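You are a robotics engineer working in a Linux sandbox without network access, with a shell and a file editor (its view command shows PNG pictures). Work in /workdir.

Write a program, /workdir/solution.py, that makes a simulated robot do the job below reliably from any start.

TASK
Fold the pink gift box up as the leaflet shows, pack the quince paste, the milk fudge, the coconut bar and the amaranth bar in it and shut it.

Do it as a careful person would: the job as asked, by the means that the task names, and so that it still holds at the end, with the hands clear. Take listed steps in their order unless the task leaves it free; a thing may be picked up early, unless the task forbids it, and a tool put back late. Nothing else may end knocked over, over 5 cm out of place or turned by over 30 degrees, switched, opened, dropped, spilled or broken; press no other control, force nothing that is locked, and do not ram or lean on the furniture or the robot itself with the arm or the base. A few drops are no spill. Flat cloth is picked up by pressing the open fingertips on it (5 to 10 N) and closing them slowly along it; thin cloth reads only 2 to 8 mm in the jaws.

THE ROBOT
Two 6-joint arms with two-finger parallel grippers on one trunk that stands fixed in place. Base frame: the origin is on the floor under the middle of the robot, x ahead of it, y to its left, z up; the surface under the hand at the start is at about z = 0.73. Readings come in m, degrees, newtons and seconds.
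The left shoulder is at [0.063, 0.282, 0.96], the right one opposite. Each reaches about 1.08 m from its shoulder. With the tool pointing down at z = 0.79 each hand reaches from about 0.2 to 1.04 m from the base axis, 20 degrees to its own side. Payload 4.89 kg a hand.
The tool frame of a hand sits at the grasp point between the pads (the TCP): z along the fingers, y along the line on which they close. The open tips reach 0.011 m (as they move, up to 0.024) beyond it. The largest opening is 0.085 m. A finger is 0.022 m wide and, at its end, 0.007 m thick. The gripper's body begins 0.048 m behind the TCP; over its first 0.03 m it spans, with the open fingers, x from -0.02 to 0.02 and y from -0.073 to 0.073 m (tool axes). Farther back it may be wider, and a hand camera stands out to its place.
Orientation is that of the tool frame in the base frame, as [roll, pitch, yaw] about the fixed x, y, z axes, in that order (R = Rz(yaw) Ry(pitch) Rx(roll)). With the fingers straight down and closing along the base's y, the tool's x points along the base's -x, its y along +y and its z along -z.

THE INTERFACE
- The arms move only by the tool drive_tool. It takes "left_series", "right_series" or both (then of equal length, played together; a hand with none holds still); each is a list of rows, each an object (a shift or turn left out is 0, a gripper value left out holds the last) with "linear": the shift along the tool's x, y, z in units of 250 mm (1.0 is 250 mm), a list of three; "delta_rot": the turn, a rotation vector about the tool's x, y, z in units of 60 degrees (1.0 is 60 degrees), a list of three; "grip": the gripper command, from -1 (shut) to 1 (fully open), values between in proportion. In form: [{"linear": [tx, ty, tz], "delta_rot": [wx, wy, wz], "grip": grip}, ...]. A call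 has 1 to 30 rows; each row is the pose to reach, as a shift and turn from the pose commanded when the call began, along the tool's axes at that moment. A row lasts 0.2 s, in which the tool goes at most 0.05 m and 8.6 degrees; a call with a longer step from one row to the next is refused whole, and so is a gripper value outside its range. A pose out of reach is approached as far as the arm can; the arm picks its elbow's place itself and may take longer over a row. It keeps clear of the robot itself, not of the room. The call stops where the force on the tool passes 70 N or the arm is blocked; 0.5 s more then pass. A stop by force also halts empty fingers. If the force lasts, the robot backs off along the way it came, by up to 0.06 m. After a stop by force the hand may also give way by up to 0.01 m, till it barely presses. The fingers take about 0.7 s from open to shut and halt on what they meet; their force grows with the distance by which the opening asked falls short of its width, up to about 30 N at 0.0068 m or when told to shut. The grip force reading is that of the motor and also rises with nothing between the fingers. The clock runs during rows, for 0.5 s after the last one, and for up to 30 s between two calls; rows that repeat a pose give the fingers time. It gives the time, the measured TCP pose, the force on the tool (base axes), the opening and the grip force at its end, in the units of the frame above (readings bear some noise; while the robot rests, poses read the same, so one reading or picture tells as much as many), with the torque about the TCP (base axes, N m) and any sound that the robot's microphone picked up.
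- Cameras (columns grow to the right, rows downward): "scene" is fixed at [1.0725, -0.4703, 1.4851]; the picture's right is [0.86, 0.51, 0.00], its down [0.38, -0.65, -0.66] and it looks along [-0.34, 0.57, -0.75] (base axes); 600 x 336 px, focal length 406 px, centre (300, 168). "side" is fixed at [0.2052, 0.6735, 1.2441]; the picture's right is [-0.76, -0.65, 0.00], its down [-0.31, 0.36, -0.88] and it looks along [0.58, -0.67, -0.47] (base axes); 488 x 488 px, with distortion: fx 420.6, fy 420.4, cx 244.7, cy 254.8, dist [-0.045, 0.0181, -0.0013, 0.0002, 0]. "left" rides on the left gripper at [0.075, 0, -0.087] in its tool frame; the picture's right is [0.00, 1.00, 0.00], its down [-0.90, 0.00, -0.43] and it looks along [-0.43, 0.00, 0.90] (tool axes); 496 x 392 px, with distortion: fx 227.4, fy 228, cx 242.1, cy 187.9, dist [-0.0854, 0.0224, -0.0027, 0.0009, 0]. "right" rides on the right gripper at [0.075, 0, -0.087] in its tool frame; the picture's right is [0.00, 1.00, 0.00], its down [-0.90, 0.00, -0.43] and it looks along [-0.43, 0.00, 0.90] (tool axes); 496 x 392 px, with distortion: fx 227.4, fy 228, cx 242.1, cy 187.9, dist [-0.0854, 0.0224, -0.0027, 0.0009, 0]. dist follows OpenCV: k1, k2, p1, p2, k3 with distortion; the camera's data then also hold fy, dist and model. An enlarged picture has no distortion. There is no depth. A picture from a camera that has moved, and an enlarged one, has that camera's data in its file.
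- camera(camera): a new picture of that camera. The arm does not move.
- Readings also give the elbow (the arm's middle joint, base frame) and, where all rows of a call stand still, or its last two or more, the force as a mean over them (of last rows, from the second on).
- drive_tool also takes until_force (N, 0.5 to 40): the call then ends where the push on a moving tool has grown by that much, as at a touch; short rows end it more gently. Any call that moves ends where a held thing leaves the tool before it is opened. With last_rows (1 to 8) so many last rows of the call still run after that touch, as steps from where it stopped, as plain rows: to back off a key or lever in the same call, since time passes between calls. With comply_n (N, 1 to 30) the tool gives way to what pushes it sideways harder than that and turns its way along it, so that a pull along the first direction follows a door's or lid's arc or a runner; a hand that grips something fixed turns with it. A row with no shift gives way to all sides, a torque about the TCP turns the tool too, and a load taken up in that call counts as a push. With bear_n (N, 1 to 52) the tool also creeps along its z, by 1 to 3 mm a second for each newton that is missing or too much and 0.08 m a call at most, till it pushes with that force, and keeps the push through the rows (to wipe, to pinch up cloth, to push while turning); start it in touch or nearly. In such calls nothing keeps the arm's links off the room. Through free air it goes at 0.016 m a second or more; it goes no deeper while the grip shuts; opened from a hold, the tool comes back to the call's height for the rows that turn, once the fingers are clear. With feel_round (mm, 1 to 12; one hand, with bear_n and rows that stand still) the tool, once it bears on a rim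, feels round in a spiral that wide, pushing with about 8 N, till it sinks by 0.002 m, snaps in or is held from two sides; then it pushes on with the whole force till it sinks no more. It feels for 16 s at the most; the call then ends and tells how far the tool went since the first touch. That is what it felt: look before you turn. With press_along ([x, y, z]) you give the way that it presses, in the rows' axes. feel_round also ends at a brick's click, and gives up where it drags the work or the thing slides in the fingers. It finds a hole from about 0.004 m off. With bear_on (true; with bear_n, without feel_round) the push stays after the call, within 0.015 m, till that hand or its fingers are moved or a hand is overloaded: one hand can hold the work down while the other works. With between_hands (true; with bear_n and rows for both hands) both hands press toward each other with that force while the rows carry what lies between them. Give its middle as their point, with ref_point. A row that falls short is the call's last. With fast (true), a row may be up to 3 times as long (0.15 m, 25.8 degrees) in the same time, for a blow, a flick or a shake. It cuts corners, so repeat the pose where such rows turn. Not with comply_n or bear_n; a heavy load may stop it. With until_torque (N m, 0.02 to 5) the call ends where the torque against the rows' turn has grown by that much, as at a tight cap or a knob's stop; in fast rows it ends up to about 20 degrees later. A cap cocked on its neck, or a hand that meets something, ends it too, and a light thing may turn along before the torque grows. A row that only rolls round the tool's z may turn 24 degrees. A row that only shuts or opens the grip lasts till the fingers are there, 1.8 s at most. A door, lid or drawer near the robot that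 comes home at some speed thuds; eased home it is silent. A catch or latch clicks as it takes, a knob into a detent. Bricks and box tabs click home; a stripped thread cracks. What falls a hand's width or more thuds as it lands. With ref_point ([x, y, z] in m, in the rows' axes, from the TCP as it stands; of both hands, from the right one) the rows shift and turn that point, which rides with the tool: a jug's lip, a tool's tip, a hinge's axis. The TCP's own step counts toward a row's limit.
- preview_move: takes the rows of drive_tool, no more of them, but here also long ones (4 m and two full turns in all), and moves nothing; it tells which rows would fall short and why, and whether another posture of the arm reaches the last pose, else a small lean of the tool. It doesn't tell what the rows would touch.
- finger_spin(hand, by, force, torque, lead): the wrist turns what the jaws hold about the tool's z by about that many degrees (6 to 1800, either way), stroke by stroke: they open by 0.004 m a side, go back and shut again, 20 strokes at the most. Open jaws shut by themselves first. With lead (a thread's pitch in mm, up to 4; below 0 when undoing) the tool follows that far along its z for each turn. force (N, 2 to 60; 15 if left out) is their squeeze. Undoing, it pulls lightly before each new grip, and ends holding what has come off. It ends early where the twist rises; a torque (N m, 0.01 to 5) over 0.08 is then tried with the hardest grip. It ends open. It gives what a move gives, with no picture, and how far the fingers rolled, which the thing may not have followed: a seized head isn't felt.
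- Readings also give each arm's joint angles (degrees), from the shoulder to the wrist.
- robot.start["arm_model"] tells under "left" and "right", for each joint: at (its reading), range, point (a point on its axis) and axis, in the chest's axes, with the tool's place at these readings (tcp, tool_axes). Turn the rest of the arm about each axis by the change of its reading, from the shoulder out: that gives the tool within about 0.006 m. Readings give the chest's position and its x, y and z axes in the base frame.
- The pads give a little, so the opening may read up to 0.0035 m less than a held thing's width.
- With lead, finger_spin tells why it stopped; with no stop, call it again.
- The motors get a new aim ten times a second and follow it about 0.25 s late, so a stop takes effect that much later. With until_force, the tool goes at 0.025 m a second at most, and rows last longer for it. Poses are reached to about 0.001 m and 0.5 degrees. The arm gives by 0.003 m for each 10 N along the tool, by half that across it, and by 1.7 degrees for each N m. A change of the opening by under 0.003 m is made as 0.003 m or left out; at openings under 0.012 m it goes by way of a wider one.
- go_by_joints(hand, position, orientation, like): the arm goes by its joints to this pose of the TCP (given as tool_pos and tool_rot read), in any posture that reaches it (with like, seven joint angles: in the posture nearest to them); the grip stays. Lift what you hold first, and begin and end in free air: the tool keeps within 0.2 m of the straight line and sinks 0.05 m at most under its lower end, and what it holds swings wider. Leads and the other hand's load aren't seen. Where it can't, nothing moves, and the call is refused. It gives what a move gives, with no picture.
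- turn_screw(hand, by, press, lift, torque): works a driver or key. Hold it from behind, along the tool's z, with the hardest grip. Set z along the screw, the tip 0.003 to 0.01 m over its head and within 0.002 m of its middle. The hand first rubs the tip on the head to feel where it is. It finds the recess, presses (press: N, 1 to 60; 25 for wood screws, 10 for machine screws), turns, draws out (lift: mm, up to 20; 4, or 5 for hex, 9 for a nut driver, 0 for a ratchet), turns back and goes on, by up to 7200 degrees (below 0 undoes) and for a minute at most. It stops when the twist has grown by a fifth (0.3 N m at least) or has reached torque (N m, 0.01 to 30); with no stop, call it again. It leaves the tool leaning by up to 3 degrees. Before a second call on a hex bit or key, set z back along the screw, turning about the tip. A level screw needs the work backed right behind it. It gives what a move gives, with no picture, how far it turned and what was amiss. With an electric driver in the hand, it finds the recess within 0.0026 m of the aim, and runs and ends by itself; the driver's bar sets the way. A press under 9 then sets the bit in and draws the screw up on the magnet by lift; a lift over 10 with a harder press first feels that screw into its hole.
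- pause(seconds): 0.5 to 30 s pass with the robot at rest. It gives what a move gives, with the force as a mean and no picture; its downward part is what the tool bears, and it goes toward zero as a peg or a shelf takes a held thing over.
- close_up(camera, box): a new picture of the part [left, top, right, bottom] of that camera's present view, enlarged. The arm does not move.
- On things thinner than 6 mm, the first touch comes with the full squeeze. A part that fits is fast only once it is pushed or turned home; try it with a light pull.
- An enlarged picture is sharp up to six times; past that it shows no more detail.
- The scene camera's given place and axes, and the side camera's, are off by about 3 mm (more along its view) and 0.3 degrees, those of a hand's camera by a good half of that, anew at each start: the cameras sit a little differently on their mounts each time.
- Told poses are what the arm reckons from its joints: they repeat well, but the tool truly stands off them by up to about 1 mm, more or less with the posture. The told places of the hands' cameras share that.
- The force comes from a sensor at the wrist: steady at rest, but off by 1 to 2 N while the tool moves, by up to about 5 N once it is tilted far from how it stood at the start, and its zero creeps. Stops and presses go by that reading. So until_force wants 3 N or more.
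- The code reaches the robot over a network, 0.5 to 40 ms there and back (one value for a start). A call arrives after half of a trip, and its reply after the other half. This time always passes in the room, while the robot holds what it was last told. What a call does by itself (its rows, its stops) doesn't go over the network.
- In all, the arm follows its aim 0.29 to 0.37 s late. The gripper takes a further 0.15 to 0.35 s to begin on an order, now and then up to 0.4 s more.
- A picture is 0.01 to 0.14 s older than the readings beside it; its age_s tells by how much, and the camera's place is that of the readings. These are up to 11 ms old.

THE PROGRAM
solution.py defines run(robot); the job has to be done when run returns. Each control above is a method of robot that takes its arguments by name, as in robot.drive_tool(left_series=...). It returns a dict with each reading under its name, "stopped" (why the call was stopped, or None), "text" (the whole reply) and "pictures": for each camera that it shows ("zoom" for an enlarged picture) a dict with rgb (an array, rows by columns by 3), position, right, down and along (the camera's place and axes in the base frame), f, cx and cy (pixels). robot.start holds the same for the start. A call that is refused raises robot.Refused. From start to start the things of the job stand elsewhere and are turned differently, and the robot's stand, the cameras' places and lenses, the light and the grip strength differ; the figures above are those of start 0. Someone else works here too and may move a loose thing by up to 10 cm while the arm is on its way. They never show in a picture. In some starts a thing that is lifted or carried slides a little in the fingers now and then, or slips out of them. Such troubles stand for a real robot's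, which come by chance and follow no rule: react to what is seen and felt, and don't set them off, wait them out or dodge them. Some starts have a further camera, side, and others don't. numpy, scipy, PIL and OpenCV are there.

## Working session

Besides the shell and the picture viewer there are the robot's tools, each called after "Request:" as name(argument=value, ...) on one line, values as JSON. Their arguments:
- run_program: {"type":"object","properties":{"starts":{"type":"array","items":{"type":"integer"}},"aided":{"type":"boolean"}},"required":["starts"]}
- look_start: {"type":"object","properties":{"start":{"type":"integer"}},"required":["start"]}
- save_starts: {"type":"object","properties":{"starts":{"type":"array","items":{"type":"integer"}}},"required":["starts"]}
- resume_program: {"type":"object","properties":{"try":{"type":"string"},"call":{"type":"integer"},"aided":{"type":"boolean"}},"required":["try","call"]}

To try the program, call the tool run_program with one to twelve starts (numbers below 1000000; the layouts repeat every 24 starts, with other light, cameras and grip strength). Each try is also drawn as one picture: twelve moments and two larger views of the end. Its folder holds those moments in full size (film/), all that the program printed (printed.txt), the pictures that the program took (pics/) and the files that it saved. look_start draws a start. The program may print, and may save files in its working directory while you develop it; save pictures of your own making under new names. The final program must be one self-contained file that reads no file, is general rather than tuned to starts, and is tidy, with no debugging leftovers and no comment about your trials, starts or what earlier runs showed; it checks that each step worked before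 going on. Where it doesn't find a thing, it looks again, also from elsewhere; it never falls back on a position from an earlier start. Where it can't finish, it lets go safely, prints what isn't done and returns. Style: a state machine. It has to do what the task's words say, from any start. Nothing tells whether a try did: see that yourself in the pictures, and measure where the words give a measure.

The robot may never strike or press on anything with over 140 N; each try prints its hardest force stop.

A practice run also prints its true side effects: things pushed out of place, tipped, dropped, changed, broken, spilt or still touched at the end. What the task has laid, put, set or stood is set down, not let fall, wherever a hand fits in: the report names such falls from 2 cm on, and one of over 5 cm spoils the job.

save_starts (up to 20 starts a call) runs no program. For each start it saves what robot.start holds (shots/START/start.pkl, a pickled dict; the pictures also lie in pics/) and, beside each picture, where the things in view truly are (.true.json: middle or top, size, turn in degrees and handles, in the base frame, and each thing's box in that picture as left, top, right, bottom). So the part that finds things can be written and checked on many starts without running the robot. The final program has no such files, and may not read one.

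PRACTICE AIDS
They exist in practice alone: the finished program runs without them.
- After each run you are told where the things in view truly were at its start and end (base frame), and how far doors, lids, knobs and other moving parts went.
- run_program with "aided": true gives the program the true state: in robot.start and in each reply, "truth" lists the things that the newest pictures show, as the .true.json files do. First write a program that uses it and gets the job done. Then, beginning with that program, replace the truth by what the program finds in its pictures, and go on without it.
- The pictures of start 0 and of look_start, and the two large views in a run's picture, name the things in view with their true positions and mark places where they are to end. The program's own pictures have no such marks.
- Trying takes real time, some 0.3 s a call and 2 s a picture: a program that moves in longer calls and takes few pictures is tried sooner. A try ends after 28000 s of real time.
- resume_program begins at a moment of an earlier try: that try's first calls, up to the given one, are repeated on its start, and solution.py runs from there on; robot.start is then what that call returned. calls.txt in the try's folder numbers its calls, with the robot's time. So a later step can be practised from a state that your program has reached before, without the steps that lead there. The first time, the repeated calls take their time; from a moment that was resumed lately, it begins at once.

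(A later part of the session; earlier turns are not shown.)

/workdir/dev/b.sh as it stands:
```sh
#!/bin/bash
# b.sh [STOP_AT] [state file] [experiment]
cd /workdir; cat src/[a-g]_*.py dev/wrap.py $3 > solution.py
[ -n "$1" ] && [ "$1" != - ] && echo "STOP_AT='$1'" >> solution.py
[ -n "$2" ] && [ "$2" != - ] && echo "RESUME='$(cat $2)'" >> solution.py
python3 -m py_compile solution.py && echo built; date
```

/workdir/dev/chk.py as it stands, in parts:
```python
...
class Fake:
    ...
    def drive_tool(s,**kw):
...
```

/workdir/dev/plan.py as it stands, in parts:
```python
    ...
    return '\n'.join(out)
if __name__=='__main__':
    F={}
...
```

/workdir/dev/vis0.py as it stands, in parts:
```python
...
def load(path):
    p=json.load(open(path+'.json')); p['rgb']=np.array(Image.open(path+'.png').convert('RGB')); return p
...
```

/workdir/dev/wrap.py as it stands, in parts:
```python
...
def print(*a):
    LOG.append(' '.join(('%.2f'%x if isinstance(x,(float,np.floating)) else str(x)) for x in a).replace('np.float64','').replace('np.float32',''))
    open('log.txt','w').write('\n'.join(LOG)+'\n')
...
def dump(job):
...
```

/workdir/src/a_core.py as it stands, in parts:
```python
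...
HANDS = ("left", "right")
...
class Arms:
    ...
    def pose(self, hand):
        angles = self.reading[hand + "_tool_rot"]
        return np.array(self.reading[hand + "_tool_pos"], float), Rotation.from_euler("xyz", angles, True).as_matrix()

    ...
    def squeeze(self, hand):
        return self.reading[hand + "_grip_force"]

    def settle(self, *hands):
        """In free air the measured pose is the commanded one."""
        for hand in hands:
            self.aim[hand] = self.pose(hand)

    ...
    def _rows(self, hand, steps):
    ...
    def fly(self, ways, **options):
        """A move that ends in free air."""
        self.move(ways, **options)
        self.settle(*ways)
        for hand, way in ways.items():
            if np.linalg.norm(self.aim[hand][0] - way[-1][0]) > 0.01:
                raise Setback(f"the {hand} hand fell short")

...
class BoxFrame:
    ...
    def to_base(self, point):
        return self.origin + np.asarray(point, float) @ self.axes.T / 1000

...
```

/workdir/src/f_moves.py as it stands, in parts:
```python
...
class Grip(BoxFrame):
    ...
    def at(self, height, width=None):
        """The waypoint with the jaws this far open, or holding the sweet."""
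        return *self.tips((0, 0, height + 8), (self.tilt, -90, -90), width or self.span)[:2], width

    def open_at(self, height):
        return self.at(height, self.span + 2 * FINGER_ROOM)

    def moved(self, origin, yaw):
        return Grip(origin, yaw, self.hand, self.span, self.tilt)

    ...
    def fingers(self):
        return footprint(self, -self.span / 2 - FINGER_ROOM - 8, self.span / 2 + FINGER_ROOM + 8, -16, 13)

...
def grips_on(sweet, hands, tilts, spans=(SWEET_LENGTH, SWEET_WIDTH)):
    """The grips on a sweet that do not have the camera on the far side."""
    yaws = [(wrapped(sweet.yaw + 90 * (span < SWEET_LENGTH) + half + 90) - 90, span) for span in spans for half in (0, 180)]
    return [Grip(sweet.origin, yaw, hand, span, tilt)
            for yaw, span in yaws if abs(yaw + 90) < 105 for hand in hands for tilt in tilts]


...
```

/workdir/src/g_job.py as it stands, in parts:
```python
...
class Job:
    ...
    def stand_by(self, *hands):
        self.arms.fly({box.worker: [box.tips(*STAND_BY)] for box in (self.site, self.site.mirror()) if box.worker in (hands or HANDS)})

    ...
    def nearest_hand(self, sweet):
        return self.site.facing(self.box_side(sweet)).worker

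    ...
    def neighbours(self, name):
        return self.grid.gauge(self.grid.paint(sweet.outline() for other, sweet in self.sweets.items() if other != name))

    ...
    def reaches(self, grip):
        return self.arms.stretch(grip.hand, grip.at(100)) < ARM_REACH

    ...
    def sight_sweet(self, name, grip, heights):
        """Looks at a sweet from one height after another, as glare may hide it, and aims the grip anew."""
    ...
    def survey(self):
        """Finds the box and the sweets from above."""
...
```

```bash
cd /workdir && cat > dev/trk.py <<'E'
import numpy as np, cv2, sys, glob
def track(g,box):
    x0,y0,x1,y1=box; t=g[-1][y0:y1,x0:x1]; o=[]
    for im in g:
        m=cv2.matchTemplate(im[y0-8:y1+8,x0-20:x1+20],t,cv2.TM_CCOEFF_NORMED); y,x=np.unravel_index(m.argmax(),m.shape)
        d=0 if not 0<x<m.shape[1]-1 else 0.5*(m[y,x-1]-m[y,x+1])/(m[y,x-1]-2*m[y,x]+m[y,x+1]); o.append(x+d-20)
    return np.array(o)
def widths(f):
    g=[cv2.GaussianBlur(np.log(np.float32(x).mean(2)+10),(0,0),0.8) for x in f]
    return (track(g,(296,205,340,265))-track(g,(145,205,190,265)))/1.9
if __name__=='__main__':
  for n in sorted(glob.glob(f'runs/{sys.argv[1]}_start*/film_*.npy')):
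    print(n[9:-4].replace('/film_',' '),' '.join('%d'%round(10*w) for w in widths(np.load(n))))
E
python3 dev/trk.py 062
```

```text
start18 ama0 0 0 0 0 0 0 0 0 0 0 0 0 0 0 0 0 0 0 0 0 0 0 0 0
start18 ama1 0 0 0 0 0 0 0 0 0 0 0 0 0 0 0 0 0 0 0 0 0 0 0 0
start18 ama2 -25 -4 101 114 18 41 48 48 48 10 8 3 1 0 0 0 0 0 0 0 0 0 0 0
start18 ama3 0 0 0 0 0 0 0 0 0 0 0 0 0 0 0 0 0 0 0 0 0 0 0 0
start18 ama4 0 0 0 0 0 0 0 0 0 0 0 0 0 0 0 0 0 0 0 0 0 0 0 0
start18 ama5 0 0 0 0 0 0 0 0 0 0 0 0 0 0 0 0 0 0 0 0 0 0 0 0
start18 mil0 0 0 0 0 0 0 0 0 0 0 0 0 0 0 0 0 0 0 0 0 0 0 0 0
start18 mil1 0 0 0 0 0 0 0 0 0 0 0 0 0 0 0 0 0 0 0 0 0 0 0 0
start18 mil2 0 0 0 0 0 0 0 0 0 0 0 0 0 0 0 0 0 0 0 0 0 0 0 0
start18 mil3 0 0 0 0 0 0 0 0 0 0 0 0 0 0 0 0 0 0 0 0 0 0 0 0
start18 mil4 -1 0 0 0 0 0 0 0 0 0 0 0 0 0 0 0 0 0 0 0 0 0 0 0
start18 mil5 0 0 0 0 0 0 0 0 0 0 0 0 0 0 0 0 0 0 0 0 0 0 0 0
start9 ama0 0 0 0 0 0 0 0 0 0 0 0 0 0 0 0 0 0 0 0 0 0 0 0 0
start9 ama1 3 3 2 0 -2 -3 -4 -4 1 2 10 7 6 -9 -21 -30 -31 -9 -8 -7 -7 -3 -1 0
start9 ama2 0 0 0 0 0 0 0 0 0 0 0 0 0 0 0 0 0 0 0 0 0 0 0 0
start9 ama3 0 0 0 0 0 0 0 0 0 0 0 0 0 0 0 0 0 0 0 0 0 0 0 0
start9 ama4 0 0 0 0 0 0 0 0 0 0 0 0 0 0 0 0 0 0 0 0 0 0 0 0
start9 ama5 0 0 0 0 0 0 0 0 0 0 0 0 0 0 0 0 0 0 0 0 0 0 0 0
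start9 mil0 0 0 0 0 0 0 0 0 0 0 0 0 0 0 0 0 0 0 0 0 0 0 0 0
start9 mil1 -9 -9 -10 -10 -10 -10 -10 -10 -10 -10 -9 -3 -2 -2 0 0 0 0 0 0 0 0 0 0
start9 mil2 0 0 0 0 0 0 0 0 0 0 0 0 0 0 0 0 0 0 0 0 0 0 0 0
start9 mil3 0 0 0 0 0 0 0 0 0 0 0 0 0 0 0 0 0 0 0 0 0 0 0 0
start9 mil4 0 0 0 0 0 0 0 0 0 0 0 0 0 0 0 0 0 0 0 0 0 0 0 0
start9 mil5 0 0 0 0 0 0 0 0 0 0 0 0 0 0 0 0 0 0 0 0 0 0 0 0
```

```bash
cd /workdir && cat > dev/x63.py <<'E'
def experiment(job,spy):
    a=job.arms; job.survey(); job.stand_by(); rng=np.random.default_rng(1)
    def rows(h,steps,**k):
        r=spy.r.drive_tool(**{h+'_series':a._rows(h,steps)},**k); a.reading=r
        if r['stopped']: a.settle(h)
        else: a.aim[h]=steps[-1][:2]
        return '*' if r['stopped'] else ''
    for name in ('milk fudge','amaranth bar','quince paste','coconut bar'):
        for attempt in range(2):
            s=job.sweets[name]; nb=job.neighbours(name); span=58.
            G=[g for g in grips_on(s,HANDS,(6,18,30),[span]) if job.reaches(g) and nb(g.fingers())>2]
            if not G: break
            g=max(G,key=lambda g:20*(g.hand==job.nearest_hand(s))-g.tilt/6); h=g.hand
            a.fly({h:[g.open_at(130)]})
            try:
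                for heights in ((100,140),(40,70,100)): g=job.sight_sweet(name,g,heights)
            except Setback: print(name,'moved'); job.survey(); job.stand_by(); continue
            a.fly({h:[g.open_at(30)]}); a.fly({h:[g.open_at(0)]},stride=16)
            d0,dd={'q':(2.4,0.9),'m':(0.5,0.35),'a':(0.35,0.35),'c':(0.35,0.35)}[name[0]]; o=[]
            for n in range(3 if name[0]=='c' else 12):
                gj=g.moved(g.to_base((rng.uniform(-1.2,1.2),0,0)),g.yaw+rng.uniform(-2,2)); t=''
                for k in range(10):
                    w=58-d0-k*dd
                    e0=rows(h,[gj.at(0,w+3.5+k*dd*0)]*2)
                    e=rows(h,[(*a.aim[h],w)]*4); f0=a.squeeze(h); t+=f'{e0}{f0:.1f}{e}>'
                    if f0>0.7: break
                e2=rows(h,[gj.at(15),gj.at(30),gj.moved(g.to_base((-30,0,0)),g.yaw+6).at(30),gj.at(30),gj.at(30)]); f=a.squeeze(h)
                e3=rows(h,[gj.at(15),gj.at(6),gj.at(0.5),gj.at(0.5)]); f3=a.squeeze(h)
                e4=rows(h,[gj.open_at(0.5)]*3)
                o.append(t+f'{f:.1f}{e2}'+(f'/{f3}{e3}' if e3 or abs(f3-f)>.7 else '')+(f'!{e4}' if e4 else ''))
            print(name[:3],g.tilt,*o)
            a.fly({h:[g.open_at(130)]}); job.stand_by()
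            break
E
dev/b.sh - - dev/x63.py
```

```text
built
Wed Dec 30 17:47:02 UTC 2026
```

Request:
run_program(starts=[9,15,18,20], aided=true)

```text
start 9: the program ran to its end; ended at 427 s after 317 calls; force stops 0; side effects: none; picture: runs/063_start9/film.png
truly, at the start (base frame, m): pink gift box middle [0.826, -0.011, 0.731], turned 96.0 degrees; quince paste middle [0.624, 0.314, 0.739], turned 10.0 degrees; pink gift box inside top [0.822, -0.012, 0.732], turned 96.0 degrees; milk fudge middle [0.802, -0.267, 0.739], turned 130.0 degrees; coconut bar middle [0.626, -0.275, 0.739], turned -68.0 degrees; amaranth bar middle [0.679, 0.181, 0.739], turned -30.0 degrees; brass wing nut middle [0.74, 0.397, 0.83], turned -90.0 degrees; pink gift box left lid wing middle [0.678, -0.125, 0.731], turned to 0.0 degrees (shut 90.0, open 0.0); pink gift box tuck flap middle [0.595, -0.037, 0.731], turned to -0.0 degrees (shut 90.0, open 0.0); mill bridge middle [0.74, 0.461, 0.819], turned -90.0 degrees; pink gift box lid middle [0.669, -0.029, 0.731], turned to -0.0 degrees (shut 90.0, open 0.0); brass wing nut middle [0.74, 0.525, 0.83], turned -90.0 degrees; pink gift box left back ear middle [0.76, -0.126, 0.731], turned to 0.0 degrees (shut 90.0, open 0.0); new grinding disc middle [0.82, 0.321, 0.742], turned -90.0 degrees; pink gift box back wall middle [0.747, -0.02, 0.731], turned to -0.0 degrees (shut 90.0, open 0.0); pink gift box right lid wing middle [0.657, 0.067, 0.731], turned to 0.0 degrees (shut 90.0, open 0.0)
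truly, at the end (base frame, m): pink gift box middle [0.826, -0.011, 0.731], turned 96.0 degrees; quince paste middle [0.625, 0.312, 0.739], turned 12.0 degrees; pink gift box inside top [0.822, -0.012, 0.732], turned 96.0 degrees; milk fudge middle [0.803, -0.265, 0.739], turned 129.0 degrees; coconut bar middle [0.626, -0.275, 0.739], turned -69.0 degrees; amaranth bar middle [0.68, 0.182, 0.739], turned -29.0 degrees; brass wing nut middle [0.74, 0.397, 0.83], turned -90.0 degrees; pink gift box left lid wing middle [0.678, -0.125, 0.731], turned to 0.0 degrees (shut 90.0, open 0.0); mill bridge middle [0.74, 0.461, 0.819], turned -90.0 degrees; pink gift box right lid wing middle [0.657, 0.067, 0.731], turned to 0.0 degrees (shut 90.0, open 0.0); pink gift box tuck flap middle [0.595, -0.037, 0.731], turned to -0.0 degrees (shut 90.0, open 0.0); brass wing nut middle [0.74, 0.525, 0.83], turned -90.0 degrees; pink gift box left back ear middle [0.76, -0.126, 0.731], turned to 0.0 degrees (shut 90.0, open 0.0); new grinding disc middle [0.82, 0.321, 0.742], turned -90.0 degrees; pink gift box right back ear middle [0.737, 0.086, 0.731], turned to 0.0 degrees (shut 90.0, open 0.0); pink gift box lid middle [0.669, -0.029, 0.731], turned to -0.0 degrees (shut 90.0, open 0.0)
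truly, parts that move: pink gift box left lid wing turns from 90 (shut) to 0 (open) degrees: 0 at the start, 0 to 0 on the way, 0 at the end; pink gift box tuck flap turns from 90 (shut) to 0 (open) degrees: -0 at the start, -0 to -0 on the way, -0 at the end; pink gift box lid turns from 90 (shut) to 0 (open) degrees: -0 at the start, -0 to -0 on the way, -0 at the end; pink gift box left back ear turns from 90 (shut) to 0 (open) degrees: 0 at the start, 0 to 0 on the way, 0 at the end; pink gift box back wall turns from 90 (shut) to 0 (open) degrees: -0 at the start, -0 to -0 on the way, -0 at the end; pink gift box right lid wing turns from 90 (shut) to 0 (open) degrees: 0 at the start, 0 to 0 on the way, 0 at the end; pink gift box right back ear turns from 90 (shut) to 0 (open) degrees: 0 at the start, 0 to 0 on the way, 0 at the end; pink gift box right outer wall turns from 90 (shut) to 0 (open) degrees: -0 at the start, -0 to -0 on the way, -0 at the end

start 15: the program ran to its end; ended at 426 s after 305 calls; force stops 0; side effects: none; picture: runs/063_start15/film.png
truly, at the start (base frame, m): pink gift box middle [0.798, -0.119, 0.731], turned -105.0 degrees; quince paste middle [0.783, 0.16, 0.739], turned 129.0 degrees; pink gift box inside top [0.802, -0.121, 0.732], turned -105.0 degrees; milk fudge middle [0.823, -0.366, 0.739], turned 136.0 degrees; coconut bar middle [0.961, -0.307, 0.74], turned -51.0 degrees; amaranth bar middle [0.955, 0.03, 0.739], turned 84.0 degrees; pink gift box right inner wall middle [0.753, -0.282, 0.731], turned to 0.0 degrees (shut 90.0, open 0.0); pink gift box right wall top middle [0.761, -0.255, 0.731], turned to 0.0 degrees (shut 90.0, open 0.0); pink gift box right outer wall middle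 [0.768, -0.227, 0.731], turned to 0.0 degrees (shut 90.0, open 0.0); pink gift box right front ear middle [0.695, -0.202, 0.731], turned to -0.0 degrees (shut 90.0, open 0.0); pink gift box right back ear middle [0.845, -0.243, 0.731], turned to 0.0 degrees (shut 90.0, open 0.0); brass wing nut middle [0.84, 0.297, 0.83], turned -90.0 degrees; mill bridge middle [0.84, 0.361, 0.819], turned -90.0 degrees; pink gift box right lid wing middle [0.926, -0.255, 0.731], turned to -0.0 degrees (shut 90.0, open 0.0); pink gift box front wall middle [0.722, -0.099, 0.731], turned to -0.0 degrees (shut 90.0, open 0.0); brass wing nut middle [0.84, 0.425, 0.83], turned -90.0 degrees
truly, at the end (base frame, m): pink gift box middle [0.798, -0.119, 0.731], turned -105.0 degrees; quince paste middle [0.788, 0.164, 0.739], turned 129.0 degrees; pink gift box inside top [0.802, -0.12, 0.732], turned -105.0 degrees; milk fudge middle [0.823, -0.366, 0.739], turned 136.0 degrees; coconut bar middle [0.963, -0.306, 0.74], turned -51.0 degrees; amaranth bar middle [0.965, 0.028, 0.739], turned 85.0 degrees; pink gift box right inner wall middle [0.753, -0.281, 0.731], turned to -0.0 degrees (shut 90.0, open 0.0); brass wing nut middle [0.84, 0.297, 0.83], turned -90.0 degrees; pink gift box right front ear middle [0.694, -0.201, 0.731], turned to 0.0 degrees (shut 90.0, open 0.0); pink gift box right wall top middle [0.761, -0.254, 0.731], turned to -0.0 degrees (shut 90.0, open 0.0); pink gift box right outer wall middle [0.768, -0.227, 0.731], turned to 0.0 degrees (shut 90.0, open 0.0); mill bridge middle [0.84, 0.361, 0.819], turned -90.0 degrees; brass wing nut middle [0.84, 0.425, 0.83], turned -90.0 degrees; pink gift box right back ear middle [0.845, -0.243, 0.731], turned to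 -0.0 degrees (shut 90.0, open 0.0); pink gift box front wall middle [0.721, -0.098, 0.731], turned to 0.0 degrees (shut 90.0, open 0.0); pink gift box left front ear middle [0.751, 0.004, 0.731], turned to 0.0 degrees (shut 90.0, open 0.0)
truly, parts that move: pink gift box right inner wall turns from 90 (shut) to 0 (open) degrees: 0 at the start, 0 to 0 on the way, -0 at the end; pink gift box right wall top turns from 90 (shut) to 0 (open) degrees: 0 at the start, 0 to 0 on the way, -0 at the end; pink gift box right outer wall turns from 90 (shut) to 0 (open) degrees: 0 at the start, 0 to 0 on the way, 0 at the end; pink gift box right front ear turns from 90 (shut) to 0 (open) degrees: -0 at the start, -0 to -0 on the way, 0 at the end; pink gift box right back ear turns from 90 (shut) to 0 (open) degrees: 0 at the start, 0 to 0 on the way, -0 at the end; pink gift box right lid wing turns from 90 (shut) to 0 (open) degrees: -0 at the start, -0 to -0 on the way, -0 at the end; pink gift box front wall turns from 90 (shut) to 0 (open) degrees: -0 at the start, -0 to -0 on the way, 0 at the end; pink gift box left front ear turns from 90 (shut) to 0 (open) degrees: -0 at the start, -0 to -0 on the way, 0 at the end

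start 18: the program ran to its end; ended at 447 s after 312 calls; force stops 0; side effects: none; picture: runs/063_start18/film.png
truly, at the start (base frame, m): pink gift box middle [0.732, -0.067, 0.731], turned -70.0 degrees; quince paste middle [0.734, 0.242, 0.739], turned 145.0 degrees; pink gift box inside top [0.736, -0.065, 0.732], turned -70.0 degrees; milk fudge middle [0.777, -0.282, 0.74], turned -82.0 degrees; coconut bar middle [0.928, -0.288, 0.739], turned 93.0 degrees; amaranth bar middle [0.947, 0.146, 0.739], turned 27.0 degrees; brass wing nut middle [0.79, 0.397, 0.83], turned -90.0 degrees; pink gift box left inner wall middle [0.674, 0.091, 0.731], turned to 0.0 degrees (shut 90.0, open 0.0); pink gift box right front ear middle [0.696, -0.194, 0.731], turned to -0.0 degrees (shut 90.0, open 0.0); pink gift box left wall top middle [0.684, 0.065, 0.731], turned to 0.0 degrees (shut 90.0, open 0.0); pink gift box left outer wall middle [0.693, 0.038, 0.731], turned to -0.0 degrees (shut 90.0, open 0.0); pink gift box left back ear middle [0.768, 0.06, 0.731], turned to 0.0 degrees (shut 90.0, open 0.0); pink gift box front wall middle [0.658, -0.094, 0.731], turned to 0.0 degrees (shut 90.0, open 0.0); pink gift box left front ear middle [0.622, 0.006, 0.731], turned to -0.0 degrees (shut 90.0, open 0.0); mill bridge middle [0.79, 0.461, 0.819], turned -90.0 degrees; pink gift box left lid wing middle [0.849, 0.079, 0.731], turned to 0.0 degrees (shut 90.0, open 0.0)
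truly, at the end (base frame, m): pink gift box middle [0.732, -0.056, 0.731], turned -71.0 degrees; quince paste middle [0.733, 0.24, 0.739], turned 144.0 degrees; pink gift box inside top [0.735, -0.055, 0.732], turned -71.0 degrees; milk fudge middle [0.782, -0.281, 0.739], turned -82.0 degrees; coconut bar middle [0.929, -0.288, 0.739], turned 94.0 degrees; amaranth bar middle [0.949, 0.139, 0.739], turned 28.0 degrees; pink gift box right front ear middle [0.693, -0.182, 0.731], turned to 0.0 degrees (shut 90.0, open 0.0); brass wing nut middle [0.79, 0.397, 0.83], turned -90.0 degrees; pink gift box left inner wall middle [0.676, 0.103, 0.731], turned to -0.0 degrees (shut 90.0, open 0.0); pink gift box left wall top middle [0.685, 0.077, 0.731], turned to 0.0 degrees (shut 90.0, open 0.0); pink gift box right inner wall middle [0.787, -0.215, 0.731], turned to 0.1 degrees (shut 90.0, open 0.0); pink gift box right wall top middle [0.778, -0.188, 0.731], turned to -0.1 degrees (shut 90.0, open 0.0); pink gift box right outer wall middle [0.769, -0.162, 0.731], turned to 0.0 degrees (shut 90.0, open 0.0); mill bridge middle [0.79, 0.461, 0.819], turned -90.0 degrees; pink gift box front wall middle [0.657, -0.082, 0.731], turned to 0.0 degrees (shut 90.0, open 0.0); pink gift box left outer wall middle [0.695, 0.05, 0.731], turned to 0.0 degrees (shut 90.0, open 0.0)
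truly, parts that move: pink gift box left inner wall turns from 90 (shut) to 0 (open) degrees: 0 at the start, 0 to 0 on the way, -0 at the end; pink gift box right front ear turns from 90 (shut) to 0 (open) degrees: -0 at the start, -0 to -0 on the way, 0 at the end; pink gift box left wall top turns from 90 (shut) to 0 (open) degrees: 0 at the start, 0 to 0 on the way, 0 at the end; pink gift box left outer wall turns from 90 (shut) to 0 (open) degrees: -0 at the start, -0 to -0 on the way, 0 at the end; pink gift box left back ear turns from 90 (shut) to 0 (open) degrees: 0 at the start, 0 to 0 on the way, 0 at the end; pink gift box front wall turns from 90 (shut) to 0 (open) degrees: 0 at the start, 0 to 0 on the way, 0 at the end; pink gift box left front ear turns from 90 (shut) to 0 (open) degrees: -0 at the start, -0 to -0 on the way, 0 at the end; pink gift box left lid wing turns from 90 (shut) to 0 (open) degrees: 0 at the start, 0 to 0 on the way, 0 at the end

start 20: the program ran to its end; ended at 416 s after 303 calls; force stops 0; side effects: none; picture: runs/063_start20/film.png
truly, at the start (base frame, m): pink gift box middle [0.687, -0.026, 0.731], turned -67.0 degrees; quince paste middle [0.69, 0.252, 0.739], turned -162.0 degrees; pink gift box inside top [0.691, -0.024, 0.732], turned -67.0 degrees; milk fudge middle [0.715, -0.289, 0.739], turned 136.0 degrees; coconut bar middle [0.803, -0.253, 0.739], turned 172.0 degrees; amaranth bar middle [0.84, 0.209, 0.739], turned -30.0 degrees; brass wing nut middle [0.79, 0.397, 0.83], turned -90.0 degrees; pink gift box left inner wall middle [0.621, 0.129, 0.731], turned to 0.0 degrees (shut 90.0, open 0.0); pink gift box left wall top middle [0.632, 0.103, 0.731], turned to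 0.0 degrees (shut 90.0, open 0.0); mill bridge middle [0.79, 0.461, 0.819], turned -90.0 degrees; pink gift box right front ear middle [0.657, -0.155, 0.731], turned to -0.0 degrees (shut 90.0, open 0.0); pink gift box left back ear middle [0.717, 0.103, 0.731], turned to 0.0 degrees (shut 90.0, open 0.0); pink gift box left outer wall middle [0.643, 0.077, 0.731], turned to -0.0 degrees (shut 90.0, open 0.0); pink gift box left lid wing middle [0.796, 0.126, 0.731], turned to 0.0 degrees (shut 90.0, open 0.0); pink gift box right inner wall middle [0.753, -0.181, 0.731], turned to 0.0 degrees (shut 90.0, open 0.0); pink gift box right wall top middle [0.742, -0.155, 0.731], turned to 0.0 degrees (shut 90.0, open 0.0)
truly, at the end (base frame, m): pink gift box middle [0.687, -0.026, 0.731], turned -67.0 degrees; quince paste middle [0.691, 0.247, 0.739], turned -162.0 degrees; pink gift box inside top [0.691, -0.024, 0.732], turned -67.0 degrees; milk fudge middle [0.717, -0.287, 0.739], turned 135.0 degrees; coconut bar middle [0.803, -0.252, 0.739], turned 170.0 degrees; amaranth bar middle [0.841, 0.209, 0.739], turned -29.0 degrees; pink gift box right front ear middle [0.657, -0.155, 0.731], turned to -0.0 degrees (shut 90.0, open 0.0); brass wing nut middle [0.79, 0.397, 0.83], turned -90.0 degrees; pink gift box left inner wall middle [0.621, 0.129, 0.731], turned to 0.0 degrees (shut 90.0, open 0.0); pink gift box left wall top middle [0.632, 0.103, 0.731], turned to 0.0 degrees (shut 90.0, open 0.0); pink gift box right inner wall middle [0.753, -0.181, 0.731], turned to 0.0 degrees (shut 90.0, open 0.0); pink gift box right wall top middle [0.742, -0.155, 0.731], turned to 0.0 degrees (shut 90.0, open 0.0); pink gift box right outer wall middle [0.731, -0.129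, 0.731], turned to -0.0 degrees (shut 90.0, open 0.0); mill bridge middle [0.79, 0.461, 0.819], turned -90.0 degrees; pink gift box left outer wall middle [0.643, 0.077, 0.731], turned to -0.0 degrees (shut 90.0, open 0.0); pink gift box left back ear middle [0.717, 0.103, 0.731], turned to 0.0 degrees (shut 90.0, open 0.0)
truly, parts that move: pink gift box left inner wall turns from 90 (shut) to 0 (open) degrees: 0 at the start, 0 to 0 on the way, 0 at the end; pink gift box left wall top turns from 90 (shut) to 0 (open) degrees: 0 at the start, 0 to 0 on the way, 0 at the end; pink gift box right front ear turns from 90 (shut) to 0 (open) degrees: -0 at the start, -0 to -0 on the way, -0 at the end; pink gift box left back ear turns from 90 (shut) to 0 (open) degrees: 0 at the start, 0 to 0 on the way, 0 at the end; pink gift box left outer wall turns from 90 (shut) to 0 (open) degrees: -0 at the start, -0 to -0 on the way, -0 at the end; pink gift box left lid wing turns from 90 (shut) to 0 (open) degrees: 0 at the start, 0 to 0 on the way, 0 at the end; pink gift box right inner wall turns from 90 (shut) to 0 (open) degrees: 0 at the start, 0 to 0 on the way, 0 at the end; pink gift box right wall top turns from 90 (shut) to 0 (open) degrees: 0 at the start, 0 to 0 on the way, 0 at the end
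```

```bash
cd /workdir && for d in runs/063_*; do echo $d; cat $d/log.txt | cut -c1-500; done
```

```text
runs/063_start15
#2 SURVEY 16s 797,-120,-105.5 e(-1,1,1) site [640. -45.] 1 coc0.64e4 qui0.62e2 mil0.52e2 ama0.38e5
mil 6 1.2>1.0 0.4>0.5>0.8>1.2 0.5>1.8>0.7 1.0>0.5 0.8>0.8 0.4>0.9>1.3 1.3>1.3 0.8>0.7 0.6>0.7>1.2>1.2 0.4>0.8>1.0 1.5>1.2 1.3>0.8
ama 30 0.5>1.0>0.7 0.2>0.7>1.7>0.9 1.1>1.5 0.8>0.8 0.4>1.0>1.2 0.7>0.7>1.4>1.8 0.3>0.9>1.1 1.3>0.9 0.4>0.1>1.4>0.7 1.0>1.6 0.6>0.0>0.5>1.0>0.9 0.6>0.4>1.0>1.2
qui 6 1.7>1.1 1.3>0.6 0.2*>1.7>1.0 0.8>0.8 0.7*>1.2>1.1 0.8>1.0 1.0>0.8/0.9* 1.8>1.6 1.1>0.7 1.3>0.8 0.6>2.8*>1.5/0.6 1.6>0.9
coc 6 0.0>2.7>2.8 0.9>1.5 4.8>5.1
[426s #60] end
runs/063_start18
#2 SURVEY 14s 732,-67,-69.5 e(0,0,-0) site [592. -20.] 1 coc0.68e4 qui0.65e0 mil0.52e3 ama0.39e1
mil 6 0.7>0.9>0.1/7.7 0.7>1.2>1.7/0.8 1.5>1.3 0.9>0.0 0.6>1.0>0.8 0.8>1.1 0.1>0.7>1.0>1.1/0.4 0.8>0.7/1.6 0.8>0.6 0.7>1.3>0.5 0.7>0.9>0.8 0.6>2.0>1.7
ama 18 0.1>1.2>1.3 0.2>0.8>0.2 1.1>0.3 1.0>0.6 0.3>0.5>1.6>1.4 0.0>0.6>0.3>1.6>1.5 0.2>1.5>1.2 0.6>1.1>1.0 0.7>1.7>1.6 0.6>0.3>1.2>0.5 0.1>0.9>0.9 0.6>0.0>1.4>1.1
qui 6 0.8>0.6 1.1>0.6 0.6>1.6>1.2 1.2>0.4/0.8* 1.1>0.2/1.0* 1.6>0.8 0.5>0.9>0.8 0.7>0.9*>1.1 1.3>0.1/0.9 0.9>0.3 1.1>0.5 0.5*>1.7>1.1
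coc 6 1.4>0.9/2.1 1.7>1.2 4.3>4.4
[447s #63] end
runs/063_start20
#2 SURVEY 13s 688,-27,-66.7 e(-1,-0,-0) site [592.   0.] 1 coc0.84e3 qui0.66e2 mil0.60e3 ama0.40e2
mil 6 0.8>1.0 0.8>0.9 1.1>1.2 0.5>1.3>1.1 1.1>1.1/1.9 0.0>0.7>0.9>1.2 0.7>1.2>0.7 0.5>0.2>1.1>1.2 0.7>1.0>0.8 0.6>0.8>0.6 0.3>1.3>0.8 0.7>2.9>2.9
ama 6 0.2>1.1>1.1 1.7>1.2 1.0>0.4 0.6>2.2>1.6 0.9>1.3 0.8>0.4 0.0>1.1>0.9 1.1>1.1 1.3>1.4 0.9>0.2 0.0>0.6>1.0>0.6 0.2>1.1>0.3
qui 6 1.6>1.4 0.0*>1.2>1.2 1.3>0.7 1.0>1.0 0.5>1.4>1.0 0.9>0.0 1.1>0.7 1.0>0.4 0.8>0.3 0.7>1.1>1.2 0.6>1.8*>1.4 0.6>0.7*>1.3*>0.9
coc 6 0.0>2.0>2.5 0.7>2.8>3.0 4.7>4.4
[416s #60] end
runs/063_start9
#2 SURVEY 13s 826,-11,96.4 e(-0,-0,-0) site [542.   0.] 1 coc0.93e2 qui0.57e0 mil0.55e4 ama0.48e1
mil 6 0.8>1.1 0.9>0.5 0.4>1.0>0.8 0.6>0.5>0.8>0.8 1.3>0.6 0.6>1.6>0.9 0.1>0.6>0.0*>1.3>1.2 0.3>1.6>1.3 0.1>1.3>0.3 0.5>0.6>1.0>0.5 1.4>0.7 0.8>1.5
ama 6 0.0>0.2>0.6>0.1*>0.7>2.1>2.0 0.5>0.2>0.7>1.4>1.7 0.0>1.2>1.1 0.1>0.4>0.8>0.8 0.9>0.6 0.0>0.8>0.7 0.9>0.5 0.9>0.6 0.4>0.8>0.8 0.2>0.1>0.8>1.2 0.0>0.9>0.3 0.1>0.9>0.8
qui 6 1.4>0.7 0.8>0.6 0.9>1.0 0.8>1.1 1.5>0.8 1.2>0.3 1.4>0.9 1.7>0.8 0.1>1.7>1.4 1.5>1.1 0.7>1.8>1.2 1.0>0.2
coc 6 0.6>1.4>1.8 1.0>0.7 2.6>2.3
[426s #60] end
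```

```bash
cd /workdir && cat > dev/x64.py <<'E'
def experiment(job,spy):
    a=job.arms; job.survey(); job.stand_by(); rng=np.random.default_rng(1); META=[]
    def rows(h,steps,**k):
        r=spy.r.drive_tool(**{h+'_series':a._rows(h,steps)},**k); a.reading=r
        if r['stopped']: a.settle(h)
        else: a.aim[h]=steps[-1][:2]
        return '*' if r['stopped'] else ''
    def shot(g,name,kind):
        h=g.hand; r=spy.close_up(camera=h,box=[130,110,360,330]); t=[t for t in r['truth'] if t['name']==name]
        META.append(dict(pic=r['pictures']['zoom'],pose=a.pose(h),grip=(g.origin,g.yaw,h,g.span,g.tilt),name=name,kind=kind,truth=t,mount=job.eyes.mounts[h].copy()))
        pickle.dump(META,open('meta.pkl','wb')); return t and t[0]
    for name in ('milk fudge','amaranth bar','quince paste','coconut bar'):
      for span in (58.,34.):
        for attempt in range(2):
            s=job.sweets[name]; nb=job.neighbours(name)
            G=[g for g in grips_on(s,HANDS,(6,20,30),[span]) if job.reaches(g) and nb(g.fingers())>2]
            if not G: break
            want=rng.choice([6,20,30])
            g=max(G,key=lambda g:20*(g.hand==job.nearest_hand(s))-abs(g.tilt-want)/6); h=g.hand
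            a.fly({h:[g.open_at(130)]})
            try:
                for heights in ((100,140),(40,70,100)): g=job.sight_sweet(name,g,heights)
            except Setback: print(name,'moved'); job.survey(); job.stand_by(); continue
            a.fly({h:[g.open_at(30)]}); a.fly({h:[g.at(30,span)]*3}); shot(g,name,'left'); a.fly({h:[g.open_at(30)]*3}); a.fly({h:[g.open_at(0)]},stride=16)
            D={'q':(2.6*span/58,1.8*span/58),'m':(0.9,0.55),'a':(0.9,0.55),'c':(2.5,2.5)}[name[0]]; o=[]
            for n in range(1 if name[0]=='c' else 8 if span>40 else 4):
                gj=g.moved(g.to_base((rng.uniform(-1.2,1.2),0,0)),g.yaw+rng.uniform(-2,2)); w=span-D[n%4==3]
                e0=rows(h,[gj.at(0,w+3.5)]*2)
                e=rows(h,[(*a.aim[h],w)]*4); t=f'{e0}{a.squeeze(h):.1f}{e}>'
                e2=rows(h,[gj.at(30),gj.at(70),gj.moved(g.to_base((0,-40,0)),g.yaw+6).at(60),gj.at(70),gj.at(30),gj.at(30),gj.at(30)]); f=a.squeeze(h)
                tr=shot(gj,name,'held'); dz=tr and round(tr['centre'][2]*1000-738.5-30); t+=f'{f:.1f}{e2}'+(f'z{dz}' if not tr or abs(dz)>1 else '')+(f"t{tr['tilt']}" if tr and tr['tilt']>2 else '')
                if tr and dz<-20: rows(h,[gj.open_at(30)]*3)
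                e3=rows(h,[gj.at(15),gj.at(6),gj.at(0.5),gj.at(0.5)]); f3=a.squeeze(h)
                e4=rows(h,[gj.open_at(0.5)]*3)
                o.append(('(s)' if n%4==3 else '')+t+(f'/{f3}{e3}' if e3 or f3-f>1.5 else '')+(f'!{e4}' if e4 else ''))
                if tr and dz<-20:
                    try: g=job.sight_sweet(name,g,(40,70,100)); a.fly({h:[g.open_at(30)]}); a.fly({h:[g.open_at(0)]},stride=16)
                    except Setback: break
            print(name[:3],int(span),g.tilt,*o)
            a.fly({h:[g.open_at(130)]}); job.stand_by()
            break
E
dev/b.sh - - dev/x64.py
```

```text
built
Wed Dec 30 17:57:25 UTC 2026
```

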